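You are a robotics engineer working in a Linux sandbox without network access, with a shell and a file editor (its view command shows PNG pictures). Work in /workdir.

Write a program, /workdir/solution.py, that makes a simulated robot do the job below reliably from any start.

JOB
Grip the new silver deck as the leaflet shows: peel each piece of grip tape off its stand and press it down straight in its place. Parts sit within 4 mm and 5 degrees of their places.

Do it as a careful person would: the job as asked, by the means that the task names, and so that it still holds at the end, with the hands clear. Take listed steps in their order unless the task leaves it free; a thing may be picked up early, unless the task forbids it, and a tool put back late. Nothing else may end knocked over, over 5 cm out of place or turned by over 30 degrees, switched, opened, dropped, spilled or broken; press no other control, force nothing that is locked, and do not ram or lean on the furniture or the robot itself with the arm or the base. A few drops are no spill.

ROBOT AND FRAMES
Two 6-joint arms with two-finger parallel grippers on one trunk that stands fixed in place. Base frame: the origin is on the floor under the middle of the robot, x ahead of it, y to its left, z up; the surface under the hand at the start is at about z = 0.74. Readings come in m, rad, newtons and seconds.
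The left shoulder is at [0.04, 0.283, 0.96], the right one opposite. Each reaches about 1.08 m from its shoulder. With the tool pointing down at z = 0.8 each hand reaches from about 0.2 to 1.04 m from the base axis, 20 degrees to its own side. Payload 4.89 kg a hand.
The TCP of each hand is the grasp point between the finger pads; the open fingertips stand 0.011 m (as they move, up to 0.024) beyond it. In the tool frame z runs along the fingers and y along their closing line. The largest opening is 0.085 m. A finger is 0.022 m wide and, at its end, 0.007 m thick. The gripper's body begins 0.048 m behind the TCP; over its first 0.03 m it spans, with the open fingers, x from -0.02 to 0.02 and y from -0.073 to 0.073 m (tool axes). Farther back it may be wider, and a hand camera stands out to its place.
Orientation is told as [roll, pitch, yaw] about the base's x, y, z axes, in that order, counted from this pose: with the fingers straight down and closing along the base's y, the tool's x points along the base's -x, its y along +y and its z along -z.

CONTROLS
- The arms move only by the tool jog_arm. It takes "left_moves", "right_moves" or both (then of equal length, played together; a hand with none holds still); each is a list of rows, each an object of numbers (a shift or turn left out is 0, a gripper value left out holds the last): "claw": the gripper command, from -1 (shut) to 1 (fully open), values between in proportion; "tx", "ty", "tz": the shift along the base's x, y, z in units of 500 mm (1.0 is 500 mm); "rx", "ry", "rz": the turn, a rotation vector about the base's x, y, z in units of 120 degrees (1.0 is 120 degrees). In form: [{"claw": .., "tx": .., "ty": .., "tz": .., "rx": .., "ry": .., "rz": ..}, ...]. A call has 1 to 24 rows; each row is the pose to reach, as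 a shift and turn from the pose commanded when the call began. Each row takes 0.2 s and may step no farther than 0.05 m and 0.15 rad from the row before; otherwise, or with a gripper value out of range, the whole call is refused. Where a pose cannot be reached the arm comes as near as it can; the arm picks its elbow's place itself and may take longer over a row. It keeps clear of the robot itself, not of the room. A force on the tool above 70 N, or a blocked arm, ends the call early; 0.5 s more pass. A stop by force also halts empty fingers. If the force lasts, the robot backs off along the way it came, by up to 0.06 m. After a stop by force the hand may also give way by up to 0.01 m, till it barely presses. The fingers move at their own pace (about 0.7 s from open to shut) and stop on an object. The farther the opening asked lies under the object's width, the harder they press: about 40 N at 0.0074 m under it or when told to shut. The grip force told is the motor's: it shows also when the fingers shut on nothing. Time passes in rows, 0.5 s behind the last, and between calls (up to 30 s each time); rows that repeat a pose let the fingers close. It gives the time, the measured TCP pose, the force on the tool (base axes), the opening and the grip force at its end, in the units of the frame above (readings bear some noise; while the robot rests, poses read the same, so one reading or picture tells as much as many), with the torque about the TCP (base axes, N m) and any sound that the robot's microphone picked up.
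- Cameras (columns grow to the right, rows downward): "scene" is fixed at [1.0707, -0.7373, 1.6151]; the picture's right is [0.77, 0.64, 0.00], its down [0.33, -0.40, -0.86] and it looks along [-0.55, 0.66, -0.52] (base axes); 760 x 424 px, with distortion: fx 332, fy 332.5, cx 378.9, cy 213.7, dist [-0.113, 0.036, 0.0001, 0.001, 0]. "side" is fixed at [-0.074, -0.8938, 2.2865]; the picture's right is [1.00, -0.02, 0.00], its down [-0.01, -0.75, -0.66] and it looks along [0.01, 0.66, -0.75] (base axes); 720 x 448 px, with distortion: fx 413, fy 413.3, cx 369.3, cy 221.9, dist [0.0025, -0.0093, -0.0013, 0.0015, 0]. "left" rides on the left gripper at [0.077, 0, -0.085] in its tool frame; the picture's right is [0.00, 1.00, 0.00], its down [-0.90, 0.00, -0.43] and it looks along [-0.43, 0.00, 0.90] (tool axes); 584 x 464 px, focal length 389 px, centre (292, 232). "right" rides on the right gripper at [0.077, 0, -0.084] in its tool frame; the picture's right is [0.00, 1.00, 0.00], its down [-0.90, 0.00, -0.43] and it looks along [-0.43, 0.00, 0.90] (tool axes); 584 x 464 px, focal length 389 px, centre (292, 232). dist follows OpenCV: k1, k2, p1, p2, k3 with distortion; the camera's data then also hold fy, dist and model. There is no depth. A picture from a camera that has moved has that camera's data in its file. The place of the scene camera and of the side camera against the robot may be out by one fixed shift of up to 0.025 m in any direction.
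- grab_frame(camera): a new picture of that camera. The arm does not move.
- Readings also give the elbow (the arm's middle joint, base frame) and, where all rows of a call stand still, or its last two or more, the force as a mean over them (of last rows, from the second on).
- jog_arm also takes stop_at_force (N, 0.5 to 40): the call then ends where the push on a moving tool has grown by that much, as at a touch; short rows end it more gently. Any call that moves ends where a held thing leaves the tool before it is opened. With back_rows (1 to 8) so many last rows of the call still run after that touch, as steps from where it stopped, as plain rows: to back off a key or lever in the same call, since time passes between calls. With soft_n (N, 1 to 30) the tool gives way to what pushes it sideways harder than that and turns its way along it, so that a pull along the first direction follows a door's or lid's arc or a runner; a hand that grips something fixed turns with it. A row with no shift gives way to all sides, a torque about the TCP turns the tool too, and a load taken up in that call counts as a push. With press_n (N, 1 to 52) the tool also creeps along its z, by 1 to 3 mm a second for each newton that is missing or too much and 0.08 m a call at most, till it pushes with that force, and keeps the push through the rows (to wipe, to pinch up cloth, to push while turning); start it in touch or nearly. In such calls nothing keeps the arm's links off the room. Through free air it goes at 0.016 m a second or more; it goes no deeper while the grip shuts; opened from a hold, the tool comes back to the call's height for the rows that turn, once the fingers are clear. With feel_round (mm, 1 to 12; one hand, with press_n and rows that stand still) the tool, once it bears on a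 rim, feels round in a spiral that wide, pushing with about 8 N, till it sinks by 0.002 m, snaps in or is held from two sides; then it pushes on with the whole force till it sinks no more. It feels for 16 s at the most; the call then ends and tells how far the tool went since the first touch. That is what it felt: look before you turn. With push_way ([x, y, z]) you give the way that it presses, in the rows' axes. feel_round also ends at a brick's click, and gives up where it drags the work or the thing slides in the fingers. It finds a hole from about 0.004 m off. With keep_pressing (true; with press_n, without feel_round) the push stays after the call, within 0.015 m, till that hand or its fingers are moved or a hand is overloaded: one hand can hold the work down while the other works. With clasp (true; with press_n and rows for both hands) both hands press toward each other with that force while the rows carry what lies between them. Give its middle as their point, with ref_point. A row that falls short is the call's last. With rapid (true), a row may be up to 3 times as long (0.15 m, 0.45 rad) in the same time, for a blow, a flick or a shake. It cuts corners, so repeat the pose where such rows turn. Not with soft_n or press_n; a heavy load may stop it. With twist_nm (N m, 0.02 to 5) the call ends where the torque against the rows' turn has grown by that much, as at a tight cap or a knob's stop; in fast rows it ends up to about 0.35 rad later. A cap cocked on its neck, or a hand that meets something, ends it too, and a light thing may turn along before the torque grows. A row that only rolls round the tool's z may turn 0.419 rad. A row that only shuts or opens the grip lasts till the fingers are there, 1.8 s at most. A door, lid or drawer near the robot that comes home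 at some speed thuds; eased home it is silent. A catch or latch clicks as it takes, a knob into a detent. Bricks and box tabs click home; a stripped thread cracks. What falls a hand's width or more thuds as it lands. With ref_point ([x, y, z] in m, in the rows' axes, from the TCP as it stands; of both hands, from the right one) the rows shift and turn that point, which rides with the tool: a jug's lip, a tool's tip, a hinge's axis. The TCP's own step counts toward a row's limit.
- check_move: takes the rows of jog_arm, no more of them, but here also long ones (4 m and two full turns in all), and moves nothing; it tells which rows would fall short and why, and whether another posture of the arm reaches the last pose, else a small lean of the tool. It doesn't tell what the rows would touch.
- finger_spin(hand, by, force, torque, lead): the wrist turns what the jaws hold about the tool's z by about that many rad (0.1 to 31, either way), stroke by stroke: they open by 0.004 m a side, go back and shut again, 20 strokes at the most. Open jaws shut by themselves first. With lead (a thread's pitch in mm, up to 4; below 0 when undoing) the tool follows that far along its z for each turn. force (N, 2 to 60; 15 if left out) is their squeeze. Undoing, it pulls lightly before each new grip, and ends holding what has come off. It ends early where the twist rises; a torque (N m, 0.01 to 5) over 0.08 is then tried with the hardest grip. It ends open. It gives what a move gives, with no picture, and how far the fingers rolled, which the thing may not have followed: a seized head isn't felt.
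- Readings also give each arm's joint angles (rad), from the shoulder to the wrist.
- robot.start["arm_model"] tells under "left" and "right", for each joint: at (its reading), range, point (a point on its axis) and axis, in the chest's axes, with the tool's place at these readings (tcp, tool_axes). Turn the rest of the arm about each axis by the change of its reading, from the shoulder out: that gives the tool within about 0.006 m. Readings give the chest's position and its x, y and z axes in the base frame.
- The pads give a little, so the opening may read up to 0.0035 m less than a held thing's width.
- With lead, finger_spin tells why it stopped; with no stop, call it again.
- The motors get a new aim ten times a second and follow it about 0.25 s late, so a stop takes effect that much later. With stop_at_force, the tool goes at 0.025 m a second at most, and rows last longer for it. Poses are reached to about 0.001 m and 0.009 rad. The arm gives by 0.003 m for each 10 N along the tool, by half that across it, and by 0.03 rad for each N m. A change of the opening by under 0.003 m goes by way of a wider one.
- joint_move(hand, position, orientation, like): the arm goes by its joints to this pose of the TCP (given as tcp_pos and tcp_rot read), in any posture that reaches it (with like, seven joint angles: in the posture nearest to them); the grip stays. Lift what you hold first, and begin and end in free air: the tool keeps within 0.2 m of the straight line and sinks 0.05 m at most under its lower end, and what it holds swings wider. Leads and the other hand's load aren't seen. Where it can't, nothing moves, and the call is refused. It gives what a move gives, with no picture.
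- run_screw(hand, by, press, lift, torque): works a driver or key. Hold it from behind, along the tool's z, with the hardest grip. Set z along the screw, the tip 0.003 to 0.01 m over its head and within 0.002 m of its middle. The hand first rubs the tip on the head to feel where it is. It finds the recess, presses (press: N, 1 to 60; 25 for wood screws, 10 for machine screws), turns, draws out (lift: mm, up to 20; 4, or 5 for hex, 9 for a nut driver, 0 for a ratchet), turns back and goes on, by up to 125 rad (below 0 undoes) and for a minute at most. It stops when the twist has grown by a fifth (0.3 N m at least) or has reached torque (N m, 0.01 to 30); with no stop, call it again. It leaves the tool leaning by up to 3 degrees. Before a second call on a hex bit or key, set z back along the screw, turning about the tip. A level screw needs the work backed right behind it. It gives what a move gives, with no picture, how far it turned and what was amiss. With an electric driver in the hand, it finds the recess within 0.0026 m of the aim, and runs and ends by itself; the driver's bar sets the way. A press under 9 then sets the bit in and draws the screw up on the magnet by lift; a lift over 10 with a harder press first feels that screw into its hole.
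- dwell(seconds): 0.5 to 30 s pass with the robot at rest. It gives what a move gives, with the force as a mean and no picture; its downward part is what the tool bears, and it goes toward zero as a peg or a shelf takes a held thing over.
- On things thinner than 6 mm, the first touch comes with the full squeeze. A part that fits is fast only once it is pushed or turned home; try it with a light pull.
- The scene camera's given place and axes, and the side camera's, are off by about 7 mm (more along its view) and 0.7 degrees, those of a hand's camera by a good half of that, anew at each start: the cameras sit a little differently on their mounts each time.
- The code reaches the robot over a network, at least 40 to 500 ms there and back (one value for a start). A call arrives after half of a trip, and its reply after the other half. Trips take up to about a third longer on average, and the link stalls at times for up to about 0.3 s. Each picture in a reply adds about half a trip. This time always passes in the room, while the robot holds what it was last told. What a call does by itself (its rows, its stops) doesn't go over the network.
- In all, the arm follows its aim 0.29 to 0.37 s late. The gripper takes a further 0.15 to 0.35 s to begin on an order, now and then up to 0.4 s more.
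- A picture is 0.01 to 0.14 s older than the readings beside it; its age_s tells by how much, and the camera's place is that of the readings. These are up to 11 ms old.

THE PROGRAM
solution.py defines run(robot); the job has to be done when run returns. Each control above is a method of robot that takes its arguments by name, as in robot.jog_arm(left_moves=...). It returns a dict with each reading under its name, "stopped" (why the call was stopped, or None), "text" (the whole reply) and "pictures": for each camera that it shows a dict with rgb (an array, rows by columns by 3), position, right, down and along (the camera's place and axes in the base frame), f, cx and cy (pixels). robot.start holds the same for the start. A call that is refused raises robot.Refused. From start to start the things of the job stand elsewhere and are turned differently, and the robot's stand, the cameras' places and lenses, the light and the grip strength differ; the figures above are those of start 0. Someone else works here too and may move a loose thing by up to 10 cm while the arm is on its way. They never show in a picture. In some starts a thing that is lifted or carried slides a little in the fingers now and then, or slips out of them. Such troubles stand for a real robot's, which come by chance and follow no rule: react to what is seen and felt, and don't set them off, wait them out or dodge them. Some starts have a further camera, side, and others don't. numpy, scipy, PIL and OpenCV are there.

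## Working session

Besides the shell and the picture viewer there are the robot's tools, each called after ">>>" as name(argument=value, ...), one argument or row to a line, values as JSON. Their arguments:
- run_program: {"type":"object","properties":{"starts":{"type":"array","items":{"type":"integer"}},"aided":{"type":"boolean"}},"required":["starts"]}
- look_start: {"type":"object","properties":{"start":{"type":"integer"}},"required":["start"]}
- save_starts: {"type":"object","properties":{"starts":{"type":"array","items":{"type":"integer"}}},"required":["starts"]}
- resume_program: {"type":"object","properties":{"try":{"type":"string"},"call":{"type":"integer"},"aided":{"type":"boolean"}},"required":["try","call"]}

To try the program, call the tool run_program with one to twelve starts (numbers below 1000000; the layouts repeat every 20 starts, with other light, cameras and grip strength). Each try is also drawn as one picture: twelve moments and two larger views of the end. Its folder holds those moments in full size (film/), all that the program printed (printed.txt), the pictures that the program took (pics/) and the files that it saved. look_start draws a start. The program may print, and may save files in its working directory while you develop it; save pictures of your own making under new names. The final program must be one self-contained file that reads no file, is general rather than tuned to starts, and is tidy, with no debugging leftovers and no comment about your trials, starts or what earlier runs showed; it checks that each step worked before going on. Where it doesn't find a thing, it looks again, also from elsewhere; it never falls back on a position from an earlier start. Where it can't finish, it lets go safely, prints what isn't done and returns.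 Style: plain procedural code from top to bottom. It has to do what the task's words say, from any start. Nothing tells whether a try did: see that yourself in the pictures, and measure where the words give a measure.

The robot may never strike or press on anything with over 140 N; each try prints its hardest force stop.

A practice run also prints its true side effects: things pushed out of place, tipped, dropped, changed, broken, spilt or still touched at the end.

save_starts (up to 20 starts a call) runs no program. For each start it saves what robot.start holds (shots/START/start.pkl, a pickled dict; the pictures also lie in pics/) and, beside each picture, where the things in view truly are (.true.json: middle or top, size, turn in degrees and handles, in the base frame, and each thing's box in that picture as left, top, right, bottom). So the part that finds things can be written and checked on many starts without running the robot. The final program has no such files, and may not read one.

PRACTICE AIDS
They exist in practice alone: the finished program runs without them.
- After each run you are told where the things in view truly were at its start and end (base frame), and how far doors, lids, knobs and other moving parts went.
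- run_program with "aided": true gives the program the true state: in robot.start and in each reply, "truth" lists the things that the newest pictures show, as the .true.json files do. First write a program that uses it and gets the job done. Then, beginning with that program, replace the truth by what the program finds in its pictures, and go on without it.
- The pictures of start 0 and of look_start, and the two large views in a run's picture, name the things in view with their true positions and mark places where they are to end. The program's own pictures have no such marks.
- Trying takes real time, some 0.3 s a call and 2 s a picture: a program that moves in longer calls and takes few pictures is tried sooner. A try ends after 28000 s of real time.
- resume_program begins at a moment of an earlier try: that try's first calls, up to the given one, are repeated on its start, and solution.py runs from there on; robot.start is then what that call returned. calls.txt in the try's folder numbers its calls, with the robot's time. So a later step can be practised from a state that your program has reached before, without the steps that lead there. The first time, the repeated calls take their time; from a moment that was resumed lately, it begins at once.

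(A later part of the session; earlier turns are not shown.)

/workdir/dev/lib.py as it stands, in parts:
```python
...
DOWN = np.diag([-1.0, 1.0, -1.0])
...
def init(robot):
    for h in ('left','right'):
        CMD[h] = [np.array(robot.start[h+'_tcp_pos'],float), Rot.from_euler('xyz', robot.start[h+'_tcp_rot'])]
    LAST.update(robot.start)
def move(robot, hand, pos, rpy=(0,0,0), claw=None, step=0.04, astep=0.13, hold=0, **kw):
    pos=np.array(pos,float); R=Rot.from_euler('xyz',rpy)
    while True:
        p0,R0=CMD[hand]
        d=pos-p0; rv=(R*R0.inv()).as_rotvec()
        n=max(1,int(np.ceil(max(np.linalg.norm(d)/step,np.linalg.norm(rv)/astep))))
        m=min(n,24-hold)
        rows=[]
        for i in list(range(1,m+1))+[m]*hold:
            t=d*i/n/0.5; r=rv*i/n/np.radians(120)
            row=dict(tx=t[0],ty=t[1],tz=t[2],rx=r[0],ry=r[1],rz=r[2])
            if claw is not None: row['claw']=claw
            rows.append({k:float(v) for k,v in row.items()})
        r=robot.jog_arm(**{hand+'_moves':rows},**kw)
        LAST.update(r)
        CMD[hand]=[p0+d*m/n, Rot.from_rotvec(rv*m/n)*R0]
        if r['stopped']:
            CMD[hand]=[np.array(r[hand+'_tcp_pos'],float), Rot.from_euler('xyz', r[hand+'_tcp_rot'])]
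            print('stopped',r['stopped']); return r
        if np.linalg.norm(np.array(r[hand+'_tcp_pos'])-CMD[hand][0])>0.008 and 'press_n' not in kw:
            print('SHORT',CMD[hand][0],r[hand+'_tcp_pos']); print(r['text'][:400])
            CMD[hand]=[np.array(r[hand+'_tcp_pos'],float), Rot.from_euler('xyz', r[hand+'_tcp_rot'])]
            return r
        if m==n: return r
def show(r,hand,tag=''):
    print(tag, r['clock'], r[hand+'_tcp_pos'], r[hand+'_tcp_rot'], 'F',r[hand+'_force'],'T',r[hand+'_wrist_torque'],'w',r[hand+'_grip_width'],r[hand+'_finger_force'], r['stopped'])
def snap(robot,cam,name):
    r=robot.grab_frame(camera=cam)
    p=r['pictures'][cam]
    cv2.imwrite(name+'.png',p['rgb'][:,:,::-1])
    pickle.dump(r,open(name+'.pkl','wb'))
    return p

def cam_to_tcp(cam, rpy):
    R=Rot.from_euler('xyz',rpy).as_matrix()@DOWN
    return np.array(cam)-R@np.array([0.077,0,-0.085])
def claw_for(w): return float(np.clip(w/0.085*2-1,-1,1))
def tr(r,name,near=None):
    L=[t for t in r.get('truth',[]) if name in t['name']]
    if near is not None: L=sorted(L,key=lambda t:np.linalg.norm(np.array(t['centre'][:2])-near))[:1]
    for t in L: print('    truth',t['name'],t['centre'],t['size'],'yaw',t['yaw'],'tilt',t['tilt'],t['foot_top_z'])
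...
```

>>> run_program(
  starts=[0],
  aided=true,
)

```text
start 0: the program ran to its end; ended at 110 s after 53 calls; force stops 0; side effects: none; picture: runs/006_start0/film.png
truly, at the start (base frame, m): black grip tape strip middle [0.572, 0.367, 0.812], turned -90.0 degrees; black grip tape strip middle [0.57, 0.272, 0.812], turned -90.0 degrees; blue grip tape heel piece middle [0.571, -0.112, 0.811], turned -90.0 degrees; black grip tape chevron middle [0.571, 0.173, 0.811], turned -90.0 degrees; blue grip tape chevron middle [0.571, -0.297, 0.811], turned -90.0 degrees; red grip tape chevron middle [0.571, -0.015, 0.811], turned -90.0 degrees; blue grip tape chevron middle [0.571, -0.391, 0.811], turned -90.0 degrees; black grip tape chevron middle [0.571, -0.203, 0.811], turned -90.0 degrees; blue grip tape toe piece middle [0.571, 0.079, 0.811], turned -90.0 degrees; grease pot middle [0.826, -0.555, 0.762], turned -100.0 degrees; threadlock dropper middle [0.926, -0.56, 0.779], turned 90.0 degrees; grip tape kit board middle [0.666, -0.02, 0.776], turned -90.0 degrees
truly, at the end (base frame, m): black grip tape strip middle [0.572, 0.367, 0.812], turned -90.0 degrees; black grip tape strip middle [0.57, 0.272, 0.812], turned -90.0 degrees; blue grip tape heel piece middle [0.571, -0.112, 0.811], turned -90.0 degrees; black grip tape chevron middle [0.571, 0.177, 0.81], turned -89.0 degrees; blue grip tape chevron middle [0.571, -0.297, 0.811], turned -90.0 degrees; red grip tape chevron middle [0.571, -0.015, 0.811], turned -90.0 degrees; blue grip tape chevron middle [0.571, -0.391, 0.811], turned -90.0 degrees; black grip tape chevron middle [0.571, -0.203, 0.811], turned -90.0 degrees; blue grip tape toe piece middle [0.571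, 0.079, 0.811], turned -90.0 degrees; grip tape kit board middle [0.666, -0.02, 0.776], turned -90.0 degrees; new silver scooter deck middle [0.751, -0.041, 0.856], turned -90.0 degrees; grease pot middle [0.826, -0.555, 0.762], turned -100.0 degrees; threadlock dropper middle [0.926, -0.56, 0.779], turned 90.0 degrees; grip tape leaflet middle [0.952, -0.006, 0.873], turned -90.0 degrees; paste pot middle [0.826, 0.515, 0.761], turned -100.0 degrees
] yaw -90.0 tilt 12 [0.801, 0.821]
w 0.044 94.5 [0.5709, 0.1674, 0.8254] [-0.002, -0.002, 0.002] F [0.4, 0.4, -0.4] T [0.01, -0.01, 0.06] w 0.0433 0.1 None
    truth black grip tape chevron [0.571, 0.173, 0.814] [0.06, 0.094, 0.001] yaw -91.0 tilt 29 [0.794, 0.833]
dz 0.002 97.0 [0.5709, 0.1675, 0.8276] [-0.002, -0.002, 0.002] F [0.2, -0.4, 0.2] T [0.0, 0.02, 0.0] w 0.0433 0.0 None
    truth black grip tape chevron [0.571, 0.173, 0.814] [0.06, 0.094, 0.001] yaw -91.0 tilt 31 [0.794, 0.835]
dz 0.004 98.9 [0.5709, 0.1675, 0.8297] [-0.002, -0.002, 0.002] F [0.0, -0.1, 0.2] T [-0.01, 0.03, -0.02] w 0.0433 0.0 None
    truth black grip tape chevron [0.571, 0.176, 0.813] [0.06, 0.094, 0.001] yaw -90.0 tilt 24 [0.799, 0.828]
dz 0.007 100.9 [0.5707, 0.1675, 0.8325] [-0.002, -0.002, 0.002] F [0.0, 1.0, 0.4] T [-0.01, 0.01, 0.03] w 0.0433 0.2 None
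    truth black grip tape chevron [0.571, 0.177, 0.814] [0.06, 0.094, 0.001] yaw -90.0 tilt 12 [0.803, 0.825]
dz 0.01 102.8 [0.5708, 0.1676, 0.8353] [-0.002, -0.002, 0.002] F [0.0, 0.1, -0.4] T [0.03, 0.01, 0.02] w 0.0433 0.1 None
    truth black grip tape chevron [0.571, 0.177, 0.814] [0.06, 0.094, 0.001] yaw -90.0 tilt 4 [0.805, 0.823]
dz 0.02 105.5 [0.571, 0.1676, 0.8459] [-0.002, -0.002, 0.0] F [-0.3, -0.1, 0.8] T [0.01, 0.01, -0.02] w 0.0433 0.1 None
    truth black grip tape chevron [0.571, 0.177, 0.81] [0.06, 0.094, 0.001] yaw -89.0 tilt 1 [0.806, 0.814]
dz 0.04 109.2 [0.5705, 0.1677, 0.8658] [-0.002, -0.002, 0.002] F [-0.1, -0.1, 0.3] T [0.01, -0.01, -0.01] w 0.0433 0.1 None
    truth black grip tape chevron [0.571, 0.177, 0.81] [0.06, 0.094, 0.001] yaw -89.0 tilt 1 [0.806, 0.814]
clock: 109.2
left_tcp_pos: [0.5705, 0.1677, 0.8658]
left_tcp_rot: [-0.002, -0.002, 0.002]
left_force: [-0.1, -0.1, 0.3]
left_mean force: [-0.08, -0.28, 0.07]
left_wrist_torque: [0.01, -0.01, -0.01]
left_grip_width: 0.0433
left_finger_force: 0.1
left_joint angles: [0.222, 0.363, 0.0, 1.897, 2.262, 1.571, 0.222]
left_elbow: [0.2053, 0.3794, 1.3588]
right_tcp_pos: [0.6562, -0.4652, 1.052]
right_tcp_rot: [0.0, 0.0, 0.0]
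right_force: [-0.1, 0.0, 0.4]
right_mean force: [-0.22, 0.14, 0.05]
right_wrist_torque: [-0.01, 0.02, 0.0]
right_grip_width: 0.0852
right_finger_force: 0.0
right_joint angles: [-0.302, 0.234, 0.0, 1.541, 1.775, 1.571, -0.302]
right_elbow: [0.1545, -0.445, 1.3728]
left joints allow a turn about the tool's z of: [3.142, -2.793]
chest position: [0.0, 0.0001, 0.9599]
chest axes: [[1.0, 0.0, 0.0], [0.0, 1.0, 0.0], [0.0, 0.0, 1.0]]
```

```bash
cd /workdir; grep -v '^right\|^left\|^chest\|^clock' runs/006_start0/printed.txt | cut -c1-170 | head -32; cat > dev/mont.py <<'EOF'
import sys,cv2,numpy as np
d=sys.argv[1]; names=sys.argv[2:]
ims=[]
for n in names:
    im=cv2.imread(f'{d}/{n}.png')[::-1,::-1]
    im=np.ascontiguousarray(np.clip(255*(im/255.)**0.7*1.1,0,255).astype(np.uint8))
    cv2.putText(im,n,(250,20),0,0.6,(0,255,255),2); ims.append(im)
c=3 if len(ims)>4 else 2
while len(ims)%c: ims.append(np.zeros_like(ims[0]))
cv2.imwrite('/workdir/tmp/x.png',np.vstack([np.hstack(ims[i:i+c]) for i in range(0,len(ims),c)]))
EOF
python3 dev/mont.py runs/006_start0 g1 g_56 g_52 g_48 g_44 g2
```

```text
stopped stopped in row 17 (left hand): the force on the tool changed by as much as was asked; the commanded pose now lies on the row's line, as far along as the tool got
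touch 0.085 9.4 [0.7514, 0.0996, 0.7909] [0.0, 0.0, 0.002] F [-0.1, 0.1, 0.9] T [-0.01, 0.0, 0.01] w 0.0853 0.3 stopped in row 17 (left hand): the force on the tool chang
   dwell 10.8 [0.7514, 0.0996, 0.7909] [0.0, 0.0, 0.002] F [0.3, 0.2, 0.6] T [0.01, 0.01, 0.01] w 0.0853 0.0 None
stopped stopped in row 14 (left hand): the force on the tool changed by as much as was asked; the commanded pose now lies on the row's line, as far along as the tool got
touch 0.07 18.8 [0.751, 0.1, 0.7961] [0.0, 0.0, 0.002] F [-1.1, 0.3, 0.5] T [0.02, 0.02, -0.04] w 0.0705 0.3 stopped in row 14 (left hand): the force on the tool changed 
   dwell 20.3 [0.7511, 0.1, 0.7961] [0.0, 0.0, 0.002] F [0.8, 0.0, 0.2] T [-0.01, 0.01, 0.02] w 0.0705 0.1 None
stopped stopped in row 13 (left hand): the force on the tool changed by as much as was asked; the commanded pose now lies on the row's line, as far along as the tool got
touch 0.06 27.9 [0.7506, 0.1, 0.7988] [0.0, 0.0, -0.009] F [-0.8, 0.0, 0.8] T [0.01, -0.01, 0.03] w 0.0603 0.2 stopped in row 13 (left hand): the force on the tool change
   dwell 29.4 [0.7507, 0.1, 0.7988] [0.0, 0.0, -0.009] F [0.1, -0.8, 0.6] T [-0.01, -0.04, -0.01] w 0.0603 0.0 None
stopped stopped in row 12 (left hand): the force on the tool changed by as much as was asked; the commanded pose now lies on the row's line, as far along as the tool got
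touch 0.05 36.9 [0.7511, 0.1, 0.8009] [0.0, 0.0, 0.002] F [-0.5, 0.1, 1.0] T [0.03, -0.02, -0.04] w 0.0504 0.0 stopped in row 12 (left hand): the force on the tool change
   dwell 38.4 [0.7511, 0.1, 0.801] [0.0, 0.0, 0.002] F [0.4, -0.1, 0.9] T [0.0, 0.0, 0.01] w 0.0504 0.1 None
stopped stopped in row 11 (left hand): the force on the tool changed by as much as was asked; the commanded pose now lies on the row's line, as far along as the tool got
touch 0.04 45.5 [0.7515, 0.1005, 0.8025] [0.0, 0.0, 0.002] F [0.4, 0.4, 1.2] T [0.03, 0.02, -0.02] w 0.0405 0.0 stopped in row 11 (left hand): the force on the tool chang
   dwell 47.0 [0.7516, 0.1005, 0.8025] [0.0, 0.0, 0.002] F [-0.6, 0.5, 0.0] T [0.05, 0.04, -0.02] w 0.0405 0.0 None
stopped stopped in row 11 (left hand): the force on the tool changed by as much as was asked; the commanded pose now lies on the row's line, as far along as the tool got
touch 0.025 54.2 [0.7504, 0.0997, 0.8039] [0.0, 0.0, 0.002] F [0.2, -0.4, 0.8] T [-0.03, 0.03, 0.01] w 0.0252 0.0 stopped in row 11 (left hand): the force on the tool cha
   dwell 55.6 [0.7504, 0.0997, 0.8039] [0.0, 0.0, 0.002] F [-0.6, 0.3, 1.1] T [0.0, 0.02, 0.02] w 0.0252 0.1 None
stopped stopped in row 10 (left hand): the force on the tool changed by as much as was asked; the commanded pose now lies on the row's line, as far along as the tool got
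touch 0.015 62.6 [0.7507, 0.1, 0.8041] [0.0, 0.0, 0.002] F [-0.2, 0.6, -0.2] T [0.0, 0.03, -0.02] w 0.0154 0.1 stopped in row 10 (left hand): the force on the tool change
   dwell 64.2 [0.7507, 0.1, 0.8041] [0.0, 0.0, 0.002] F [-0.1, -0.1, 0.3] T [-0.02, -0.03, -0.01] w 0.0154 0.0 None
stopped stopped in row 11 (left hand): the force on the tool changed by as much as was asked; the commanded pose now lies on the row's line, as far along as the tool got
touch 0.0 71.4 [0.7515, 0.1003, 0.804] [0.0, 0.0, -0.007] F [0.4, 0.6, -0.4] T [0.03, -0.01, 0.02] w 0.0 30.3 stopped in row 11 (left hand): the force on the tool changed
   dwell 72.8 [0.7515, 0.1003, 0.804] [0.0, 0.0, -0.007] F [-0.2, 1.0, 0.6] T [0.0, 0.01, -0.01] w 0.0 28.6 None
 81.3 [0.5709, 0.1674, 0.8253] [-0.002, -0.002, 0.002] F [-1.0, -0.5, -0.1] T [-0.02, 0.05, -0.02] w 0.0629 0.0 None
w 0.056 84.6 [0.5709, 0.1674, 0.8254] [-0.002, -0.002, 0.002] F [0.5, -0.7, 1.1] T [0.02, 0.05, -0.01] w 0.0563 0.0 None
    truth black grip tape chevron [0.571, 0.173, 0.811] [0.06, 0.094, 0.001] yaw -90.0 tilt 0 [0.809, 0.813]
w 0.052 87.8 [0.5709, 0.1674, 0.8254] [-0.002, -0.002, 0.002] F [0.3, 0.3, 0.1] T [0.0, -0.04, -0.02] w 0.0525 0.1 None
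    truth black grip tape chevron [0.571, 0.174, 0.81] [0.06, 0.094, 0.001] yaw -90.0 tilt 0 [0.806, 0.814]
w 0.048 90.9 [0.5709, 0.1674, 0.8254] [-0.002, -0.002, 0.002] F [-0.2, 0.0, -0.1] T [-0.02, -0.01, -0.01] w 0.0483 0.0 None
    truth black grip tape chevron [0.571, 0.175, 0.811] [0.06, 0.094, 0.001] yaw -90.0 tilt 12 [0.801, 0.821]
w 0.044 94.5 [0.5709, 0.1674, 0.8254] [-0.002, -0.002, 0.002] F [0.4, 0.4, -0.4] T [0.01, -0.01, 0.06] w 0.0433 0.1 None
```

View /workdir/tmp/x.png

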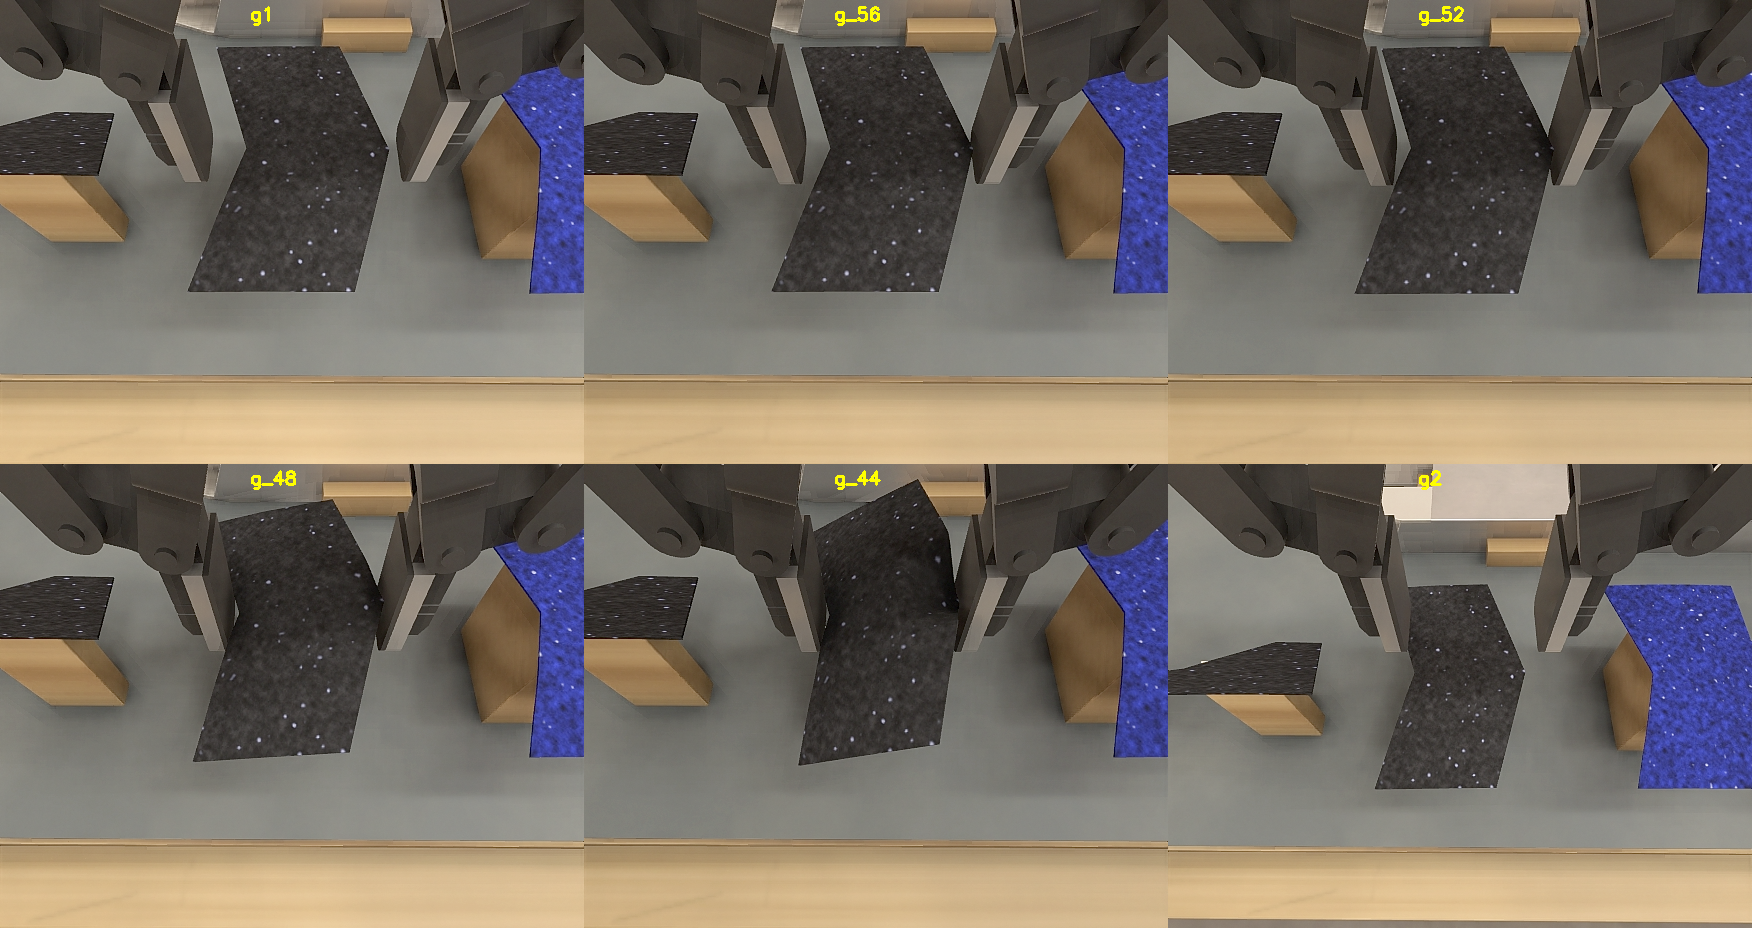

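```bash
cd /workdir; cat dev/lib.py > solution.py; cat >> solution.py <<'EOF'
def watch(robot,y):
    R=Rot.from_euler('z',np.pi/2)*Rot.from_euler('y',-0.9)
    rpy=R.as_euler('xyz')
    move(robot,'right',cam_to_tcp([0.571,y-0.24,0.845],rpy),rpy)
def trial(robot,tag,name,c,pos,rpy,w0,ws,obs=True):
    pos=np.array(pos)
    move(robot,'left',[pos[0],pos[1],0.88],rpy,claw=claw_for(w0))
    r=move(robot,'left',pos,rpy,hold=2); show(r,'left',tag)
    if obs: snap(robot,'right',tag+'_r0')
    for w in ws:
        r=move(robot,'left',pos,rpy,hold=5,claw=claw_for(w)); show(r,'left',f'w {w}')
        tr(r,name,c)
    snap(robot,'left',tag+'_l1')
    if obs: snap(robot,'right',tag+'_r1')
    for dz in [0.004,0.012,0.03]:
        r=move(robot,'left',pos+[0,0,dz],rpy,hold=2,step=0.002); show(r,'left',f'dz {dz}')
        tr(r,name,c)
    snap(robot,'left',tag+'_l2')
    if obs: snap(robot,'right',tag+'_r2')
    move(robot,'left',pos,rpy,step=0.004)
    r=move(robot,'left',pos,rpy,hold=5,claw=claw_for(w0)); tr(r,name,c)
    r=move(robot,'left',[pos[0],pos[1],0.88],rpy); tr(r,name,c)
def run(robot):
    init(robot)
    watch(robot,0.173)
    trial(robot,'a','black grip tape chevron',[0.571,0.173],[0.571,0.1655,0.815],(0,0,0),0.064,[0.054,0.051,0.048])
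    watch(robot,0.079)
    trial(robot,'b','toe',[0.571,0.079],[0.571,0.0725,0.815],(0,0,0),0.064,[0.054,0.0])
    watch(robot,-0.015)
    trial(robot,'c','red',[0.571,-0.015],[0.571-0.016,-0.015-0.004,0.815],(0,0,-0.28),0.064,[0.05,0.047,0.044])
    watch(robot,-0.112)
    trial(robot,'d','heel',[0.571,-0.112],[0.571,-0.112,0.815],(0,0,0),0.074,[0.065,0.062,0.059,0.056])
EOF
```

```text
(no output)
```

>>> run_program(
  starts=[0],
  aided=true,
)

```text
start 0: the program ran to its end; ended at 136 s after 68 calls; force stops 0; side effects: none; picture: runs/007_start0/film.png
truly, at the start (base frame, m): black grip tape strip middle [0.572, 0.367, 0.812], turned -90.0 degrees; black grip tape strip middle [0.57, 0.272, 0.812], turned -90.0 degrees; blue grip tape heel piece middle [0.571, -0.112, 0.811], turned -90.0 degrees; black grip tape chevron middle [0.571, 0.173, 0.811], turned -90.0 degrees; blue grip tape chevron middle [0.571, -0.297, 0.811], turned -90.0 degrees; red grip tape chevron middle [0.571, -0.015, 0.811], turned -90.0 degrees; blue grip tape chevron middle [0.571, -0.391, 0.811], turned -90.0 degrees; black grip tape chevron middle [0.571, -0.203, 0.811], turned -90.0 degrees; blue grip tape toe piece middle [0.571, 0.079, 0.811], turned -90.0 degrees; grease pot middle [0.826, -0.555, 0.762], turned -100.0 degrees; threadlock dropper middle [0.926, -0.56, 0.779], turned 90.0 degrees; grip tape kit board middle [0.666, -0.02, 0.776], turned -90.0 degrees
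truly, at the end (base frame, m): black grip tape strip middle [0.566, 0.365, 0.812], turned -90.0 degrees; black grip tape strip middle [0.565, 0.27, 0.812], turned -90.0 degrees; blue grip tape heel piece middle [0.57, -0.113, 0.81], turned -88.0 degrees; black grip tape chevron middle [0.567, 0.169, 0.81], turned -90.0 degrees; blue grip tape chevron middle [0.57, -0.3, 0.811], turned -90.0 degrees; red grip tape chevron middle [0.577, -0.017, 0.812], turned -91.0 degrees; blue grip tape chevron middle [0.571, -0.394, 0.811], turned -90.0 degrees; black grip tape chevron middle [0.57, -0.206, 0.81], turned -90.0 degrees; blue grip tape toe piece middle [0.565, 0.061, 0.786], turned 0.0 degrees; grip tape kit board middle [0.663, -0.022, 0.776], turned -90.0 degrees; new silver scooter deck middle [0.748, -0.042, 0.856], turned -90.0 degrees; grip tape leaflet middle [0.952, -0.006, 0.873], turned -90.0 degrees; grease pot middle [0.826, -0.555, 0.762], turned -100.0 degrees
 truth red grip tape chevron [0.572, -0.018, 0.827] [0.06, 0.094, 0.001] yaw -90.0 tilt 24 [0.809, 0.844]
dz 0.03 93.2 [0.5547, -0.0194, 0.8454] [0.002, 0.0, -0.283] F [0.5, 0.2, -0.7] T [0.03, 0.01, 0.02] w 0.0441 0.3 None
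    truth red grip tape chevron [0.581, -0.018, 0.838] [0.06, 0.094, 0.001] yaw -90.0 tilt 43 [0.81, 0.865]
    truth red grip tape chevron [0.577, -0.017, 0.812] [0.06, 0.094, 0.001] yaw -91.0 tilt 2 [0.809, 0.815]
    truth red grip tape chevron [0.577, -0.017, 0.812] [0.06, 0.094, 0.001] yaw -91.0 tilt 2 [0.809, 0.815]
d 106.8 [0.5707, -0.113, 0.8145] [0.002, -0.002, 0.0] F [0.0, 0.5, 0.3] T [-0.03, -0.01, 0.0] w 0.0738 0.1 None
w 0.065 110.4 [0.5707, -0.113, 0.8146] [0.002, -0.002, 0.0] F [-0.7, 0.4, 0.2] T [0.01, -0.02, -0.01] w 0.0648 0.1 None
    truth blue grip tape heel piece [0.569, -0.115, 0.811] [0.06, 0.094, 0.001] yaw -90.0 tilt 0 [0.809, 0.813]
w 0.062 112.7 [0.5707, -0.1133, 0.8148] [0.002, -0.002, 0.0] F [-0.7, -0.5, -0.9] T [0.01, -0.02, -0.02] w 0.0622 0.4 None
    truth blue grip tape heel piece [0.569, -0.115, 0.811] [0.06, 0.094, 0.001] yaw -90.0 tilt 0 [0.809, 0.813]
w 0.059 115.0 [0.5708, -0.1133, 0.8147] [0.002, -0.002, 0.0] F [0.2, -0.7, 0.3] T [0.0, 0.0, 0.01] w 0.0595 0.3 None
    truth blue grip tape heel piece [0.569, -0.113, 0.81] [0.06, 0.094, 0.001] yaw -90.0 tilt 1 [0.806, 0.814]
w 0.056 117.3 [0.5708, -0.1133, 0.8147] [0.002, -0.002, 0.0] F [0.4, 0.0, 0.2] T [0.03, 0.0, 0.03] w 0.0568 0.0 None
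    truth blue grip tape heel piece [0.569, -0.113, 0.811] [0.06, 0.094, 0.001] yaw -90.0 tilt 12 [0.799, 0.823]
dz 0.004 120.7 [0.5708, -0.1131, 0.8184] [0.002, -0.002, 0.0] F [-0.8, 0.0, -0.4] T [0.04, -0.01, -0.01] w 0.0568 0.0 None
    truth blue grip tape heel piece [0.568, -0.114, 0.811] [0.06, 0.094, 0.001] yaw -92.0 tilt 20 [0.793, 0.828]
dz 0.012 123.2 [0.5707, -0.1131, 0.8273] [0.002, -0.002, 0.0] F [0.2, 0.1, 0.4] T [-0.01, -0.01, -0.04] w 0.0568 0.0 None
    truth blue grip tape heel piece [0.569, -0.114, 0.816] [0.06, 0.094, 0.001] yaw -96.0 tilt 35 [0.787, 0.846]
dz 0.03 126.8 [0.5703, -0.1129, 0.845] [0.002, 0.0, 0.0] F [0.4, 0.3, 0.0] T [0.01, 0.03, 0.03] w 0.0568 0.2 None
    truth blue grip tape heel piece [0.57, -0.112, 0.81] [0.06, 0.094, 0.001] yaw -87.0 tilt 1 [0.807, 0.814]
    truth blue grip tape heel piece [0.57, -0.113, 0.81] [0.06, 0.094, 0.001] yaw -88.0 tilt 1 [0.805, 0.814]
    truth blue grip tape heel piece [0.57, -0.113, 0.81] [0.06, 0.094, 0.001] yaw -88.0 tilt 1 [0.805, 0.814]
```

```bash
cd /workdir; sed 's/\[0.06, 0.094, 0.001\]//; s/grip tape//; s/T \[[^]]*\]//' runs/007_start0/printed.txt | cut -c1-150 | head -50;  python3 dev/mont.py runs/007_start0 a_l1 a_r1 a_r2 b_l1 b_r1 b_r2 c_l2 c_r1 c_r2
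```

```text
a 7.9 [0.5721, 0.1647, 0.8147] [0.0, 0.0, 0.002] F [-0.1, 0.4, 0.3]  w 0.0644 0.1 None
w 0.054 11.3 [0.5721, 0.1646, 0.8148] [0.0, 0.0, 0.002] F [0.2, 0.5, -0.1]  w 0.0544 0.1 None
    truth black  chevron [0.571, 0.173, 0.811]  yaw -90.0 tilt 0 [0.809, 0.813]
w 0.051 13.7 [0.5721, 0.1646, 0.8148] [0.0, 0.0, 0.002] F [0.0, -0.2, 0.3]  w 0.0514 0.1 None
    truth black  chevron [0.571, 0.173, 0.811]  yaw -90.0 tilt 0 [0.809, 0.813]
w 0.048 16.0 [0.5721, 0.165, 0.8147] [0.0, 0.0, 0.002] F [0.5, 1.0, -0.7]  w 0.0489 3.0 None
    truth black  chevron [0.571, 0.173, 0.811]  yaw -90.0 tilt 0 [0.809, 0.813]
dz 0.004 19.7 [0.5712, 0.1649, 0.8189] [0.0, 0.0, 0.002] F [-0.1, -1.2, -0.4]  w 0.049 1.8 None
    truth black  chevron [0.571, 0.173, 0.813]  yaw -90.0 tilt 0 [0.81, 0.817]
dz 0.012 22.2 [0.5712, 0.165, 0.8271] [0.0, 0.0, 0.002] F [-0.6, 0.9, -0.5]  w 0.0485 0.0 None
    truth black  chevron [0.571, 0.173, 0.814]  yaw -90.0 tilt 0 [0.809, 0.818]
dz 0.03 25.7 [0.5714, 0.1657, 0.8449] [0.0, 0.0, 0.002] F [0.1, -0.5, 0.0]  w 0.0485 0.1 None
    truth black  chevron [0.571, 0.173, 0.811]  yaw -90.0 tilt 0 [0.809, 0.813]
    truth black  chevron [0.571, 0.172, 0.81]  yaw -91.0 tilt 0 [0.805, 0.814]
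    truth black  chevron [0.571, 0.172, 0.81]  yaw -91.0 tilt 0 [0.805, 0.814]
b 39.9 [0.5713, 0.0735, 0.8151] [-0.002, -0.002, 0.002] F [-1.0, 0.1, 1.2]  w 0.0646 0.0 None
w 0.054 43.3 [0.5713, 0.0734, 0.8152] [-0.002, -0.002, 0.002] F [0.4, -0.4, -0.1]  w 0.054 0.2 None
    truth blue  toe piece [0.571, 0.079, 0.811]  yaw -90.0 tilt 0 [0.809, 0.813]
w 0.0 50.4 [0.5712, 0.0756, 0.8154] [0.007, 0.0, 0.0] F [-1.8, 8.3, 1.2]  w 0.0248 40.2 None
    truth blue  toe piece [0.568, 0.063, 0.786]  yaw -12.0 tilt 90 [0.753, 0.819]
dz 0.004 53.9 [0.5712, 0.0755, 0.8154] [0.007, 0.0, 0.0] F [1.7, 8.2, -9.7]  w 0.0248 40.2 None
    truth blue  toe piece [0.568, 0.063, 0.786]  yaw -12.0 tilt 90 [0.753, 0.819]
SHOR [0.57, 0.0746, 0.8173]
clock: 56.4
left_tcp_pos: [0.57, 0.0746, 0.8173]
left_tcp_rot: [0.005, 0.009, 0.003]
left_force: [1.8, 5.4, -21.5]
left_mean force: [1.65, 6.07, -21.72]
left_wrist_torque: [-0.28, 0.11, 0.06]
left_grip_width: 0.0248
left_finger_force: 39.9
left_joint angles: [0.377, 0.532, 0.0, 1.784, 2.304, 1.573, 0.38]
left_elbow: [0.2595, 0.3339, 1.3274]
right_tcp_pos: [0.5707, -0.0473, 0.8514]
right_tcp_rot: [
dz 0.012 56.4 [0.57, 0.0746, 0.8173] [0.005, 0.009, 0.003] F [1.8, 5.4, -21.5]  w 0.0248 39.9 None
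    truth blue  toe piece [0.567, 0.062, 0.788]  yaw -3.0 tilt 90 [0.756, 0.821]
dz 0.03 60.8 [0.571, 0.0717, 0.8434] [0.005, 0.018, 0.012] F [3.3, 1.4, -24.4]  w 0.0248 39.5 None
    truth blue  toe piece [0.569, 0.059, 0.815]  yaw -179.0 tilt 90 [0.778, 0.852]
    truth blue  toe piece [0.565, 0.061, 0.786]  yaw 0.0 tilt 90 [0.753, 0.819]
SHOR [0.5726, 0.071, 0.8896]
clock: 70.4
left_tcp_pos: [0.5726, 0.071, 0.8896]
left_tcp_rot: [-0.007, -0.009, -0.002]
left_force: [1.5, 0.1, -0.7]
left_wrist_torque: [0.0, 0.03, 0.01]
left_grip_width: 0.0645
left_finger_force: 0.1
left_joint angles: [0.379, 0.426, 0.0, 1.728, 2.166, 1.567, 0.377]
left_elbow: [0.2213, 0.3508, 1.3501]
```

View /workdir/tmp/x.png

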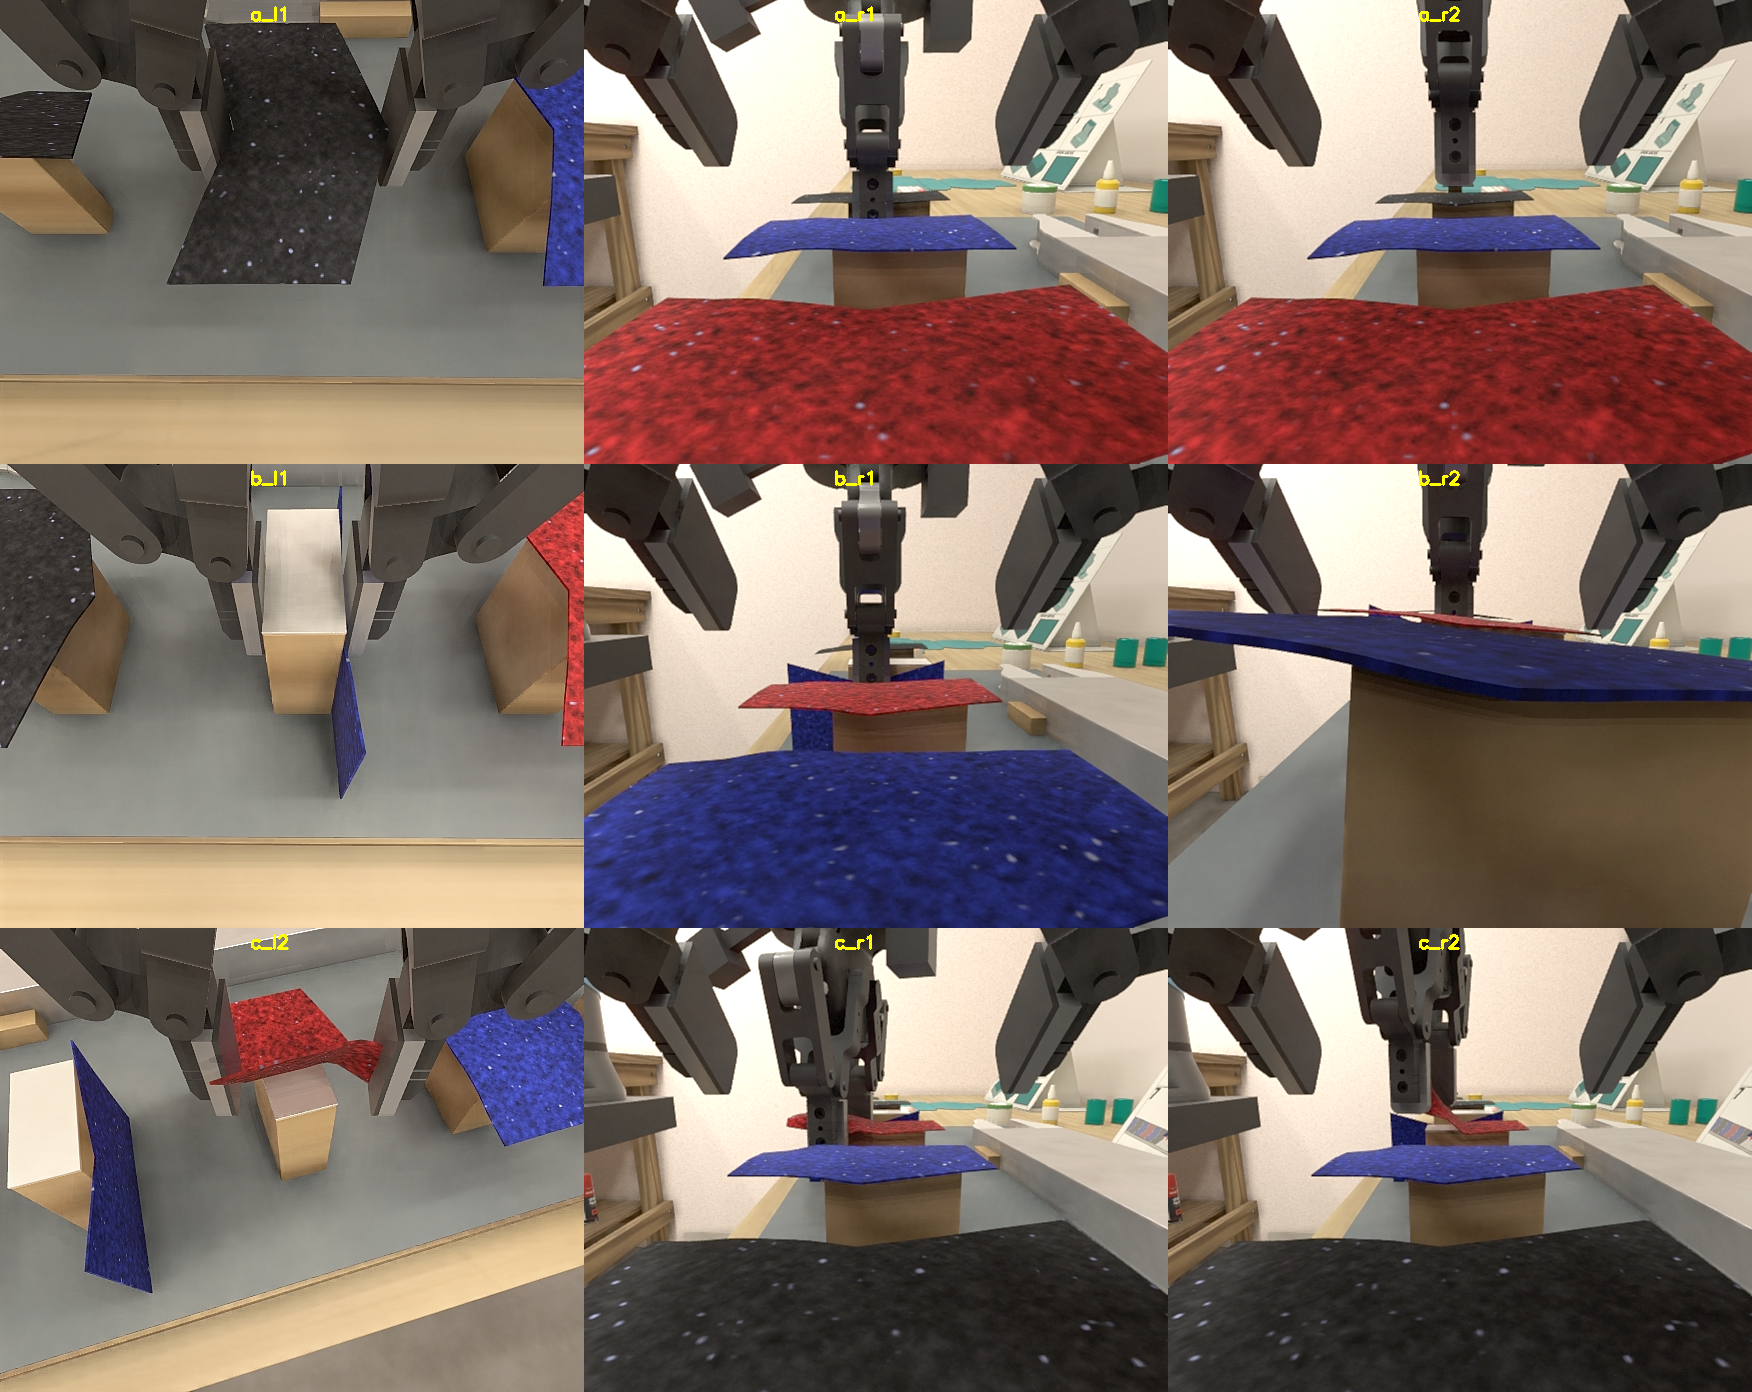

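```bash
cd /workdir; cat >> dev/lib.py <<'EOF'
def pinch_rot(alpha, side=1, yaw=0):
    a=np.radians(alpha)
    z=np.array([np.cos(a),0,-np.sin(a)]); y=side*np.array([np.sin(a),0,np.cos(a)]); x=np.cross(y,z)
    return Rot.from_euler('z',yaw)*Rot.from_matrix(np.stack([x,y,z],1)@DOWN)
def tipmove(robot,hand,tip,alpha,side=1,yaw=0,**kw):
    R=pinch_rot(alpha,side,yaw); z=R.as_matrix()@DOWN[:,2]
    return move(robot,hand,np.array(tip)-0.024*z,R.as_euler('xyz'),**kw)
def watch(robot,cam,pitch=-0.9):
    R=Rot.from_euler('z',np.pi/2)*Rot.from_euler('y',pitch)
    rpy=R.as_euler('xyz')
    move(robot,'right',cam_to_tcp(cam,rpy),rpy)
EOF
sed -i "s/print('SHORT',CMD\[hand\]\[0\],r\[hand+'_tcp_pos'\]); print(r\['text'\]\[:400\])/print('SHORT',CMD[hand][0],r[hand+'_tcp_pos'],[l for l in r['text'].split('\\\\n') if 'reach' in l or 'row' in l])/" dev/lib.py
cat dev/lib.py > solution.py; cat >> solution.py <<'EOF'
def run(robot):
    init(robot)
    N='black grip tape chevron'; c=[0.571,0.173]
    def both(tag,r):
        show(r,'left',tag); tr(r,N,[0.65,0.15]); snap(robot,'left',tag+'l'); snap(robot,'right',tag+'r')
    watch(robot,[0.56,-0.04,0.865])
    y=0.176
    tipmove(robot,'left',[0.49,y,0.92],20,claw=claw_for(0.025))
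    tipmove(robot,'left',[0.51,y,0.82],20)
    r=tipmove(robot,'left',[0.538,y,0.811],20,hold=2,step=0.01); both('a',r)
    r=tipmove(robot,'left',[0.538,y,0.811],20,hold=6,claw=-1); both('b',r)
    r=tipmove(robot,'left',[0.543,y,0.826],30,hold=2,step=0.003); both('c',r)
    r=tipmove(robot,'left',[0.553,y,0.846],45,hold=2,step=0.003); both('d',r)
    r=tipmove(robot,'left',[0.568,y,0.871],55,hold=2,step=0.003); both('e',r)
    r=tipmove(robot,'left',[0.58,y,0.91],55,hold=2,step=0.003); both('f',r)
    y=0.11
    watch(robot,[0.60,-0.1,0.88])
    watch(robot,[0.74,-0.11,0.84])
    r=tipmove(robot,'left',[0.765,y,0.91],55,hold=2,step=0.02)
    r=tipmove(robot,'left',[0.765,y,0.865],55,hold=2,step=0.005); both('g',r)
    r=tipmove(robot,'left',[0.765,y,0.865],30,hold=2,step=0.005); both('h',r)
EOF
```

```text
(no output)
```

>>> run_program(
  starts=[0],
  aided=true,
)

```text
start 0: the program ran to its end; ended at 54 s after 30 calls; force stops 0; side effects: gt piece is still touched; picture: runs/008_start0/film.png
truly, at the start (base frame, m): black grip tape strip middle [0.572, 0.367, 0.812], turned -90.0 degrees; black grip tape strip middle [0.57, 0.272, 0.812], turned -90.0 degrees; blue grip tape heel piece middle [0.571, -0.112, 0.811], turned -90.0 degrees; black grip tape chevron middle [0.571, 0.173, 0.811], turned -90.0 degrees; blue grip tape chevron middle [0.571, -0.297, 0.811], turned -90.0 degrees; red grip tape chevron middle [0.571, -0.015, 0.811], turned -90.0 degrees; blue grip tape chevron middle [0.571, -0.391, 0.811], turned -90.0 degrees; black grip tape chevron middle [0.571, -0.203, 0.811], turned -90.0 degrees; blue grip tape toe piece middle [0.571, 0.079, 0.811], turned -90.0 degrees; grease pot middle [0.826, -0.555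, 0.762], turned -100.0 degrees; threadlock dropper middle [0.926, -0.56, 0.779], turned 90.0 degrees; grip tape kit board middle [0.666, -0.02, 0.776], turned -90.0 degrees
truly, at the end (base frame, m): black grip tape strip middle [0.572, 0.367, 0.812], turned -90.0 degrees; black grip tape strip middle [0.57, 0.272, 0.812], turned -90.0 degrees; blue grip tape heel piece middle [0.571, -0.112, 0.811], turned -90.0 degrees; black grip tape chevron middle [0.778, 0.108, 0.833], turned -90.0 degrees; blue grip tape chevron middle [0.571, -0.297, 0.811], turned -90.0 degrees; red grip tape chevron middle [0.571, -0.015, 0.811], turned -90.0 degrees; blue grip tape chevron middle [0.571, -0.391, 0.811], turned -90.0 degrees; black grip tape chevron middle [0.571, -0.203, 0.811], turned -90.0 degrees; blue grip tape toe piece middle [0.571, 0.079, 0.811], turned -90.0 degrees; new silver scooter deck middle [0.751, -0.041, 0.856], turned -90.0 degrees; grip tape kit board middle [0.666, -0.02, 0.776], turned -90.0 degrees; grip tape leaflet middle [0.952, -0.006, 0.873], turned -90.0 degrees; paste pot middle [0.826, 0.515, 0.761], turned -100.0 degrees
a 12.1 [0.5151, 0.1754, 0.8191] [1.218, 0.0, -1.567] F [0.3, 0.0, -0.6] T [0.01, 0.02, 0.0] w 0.0247 0.1 None
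    truth black grip tape chevron [0.571, 0.173, 0.811] [0.06, 0.094, 0.001] yaw -90.0 tilt 0 [0.809, 0.813]
b 16.5 [0.5155, 0.1754, 0.8216] [1.229, 0.0, -1.567] F [1.6, -0.6, 8.6] T [0.01, -0.21, 0.03] w 0.0008 33.3 None
    truth black grip tape chevron [0.572, 0.173, 0.815] [0.06, 0.094, 0.001] yaw -90.0 tilt 0 [0.809, 0.822]
c 20.8 [0.5223, 0.1754, 0.8383] [1.044, 0.0, -1.571] F [-0.6, -2.5, 0.6] T [-0.01, 0.03, -0.01] w 0.0008 33.1 None
    truth black grip tape chevron [0.575, 0.173, 0.824] [0.06, 0.094, 0.001] yaw -90.0 tilt 40 [0.81, 0.838]
d 25.7 [0.5357, 0.1764, 0.8631] [0.789, 0.0, -1.569] F [-0.2, -0.1, -0.9] T [0.02, 0.0, -0.03] w 0.0008 33.2 None
    truth black grip tape chevron [0.583, 0.174, 0.832] [0.06, 0.094, 0.001] yaw -90.0 tilt 31 [0.801, 0.863]
e 31.0 [0.5539, 0.1758, 0.8908] [0.614, 0.003, -1.569] F [-0.5, 0.1, 0.1] T [-0.01, -0.01, -0.02] w 0.0008 33.1 None
    truth black grip tape chevron [0.586, 0.173, 0.844] [0.06, 0.094, 0.001] yaw -90.0 tilt 57 [0.797, 0.89]
f 36.6 [0.566, 0.176, 0.9298] [0.614, 0.003, -1.569] F [0.1, 1.0, 0.7] T [-0.01, -0.01, 0.01] w 0.0008 32.6 None
    truth black grip tape chevron [0.586, 0.173, 0.877] [0.06, 0.094, 0.001] yaw -90.0 tilt 74 [0.825, 0.93]
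g 48.5 [0.7514, 0.1094, 0.8854] [0.614, 0.003, -1.569] F [-1.0, 0.2, 0.3] T [-0.01, 0.02, 0.01] w 0.0008 32.9 None
    truth black grip tape chevron [0.772, 0.107, 0.833] [0.06, 0.094, 0.001] yaw -90.0 tilt 74 [0.781, 0.885]
h 52.2 [0.7449, 0.1102, 0.8778] [1.046, 0.005, -1.573] F [0.5, -0.1, -0.1] T [0.04, -0.02, 0.01] w 0.0008 32.7 None
    truth black grip tape chevron [0.778, 0.108, 0.833] [0.06, 0.094, 0.001] yaw -90.0 tilt 62 [0.789, 0.877]
```

```bash
cd /workdir; python3 dev/mont.py runs/008_start0 al bl cl ar br cr dr gr hr
```

```text
(no output)
```

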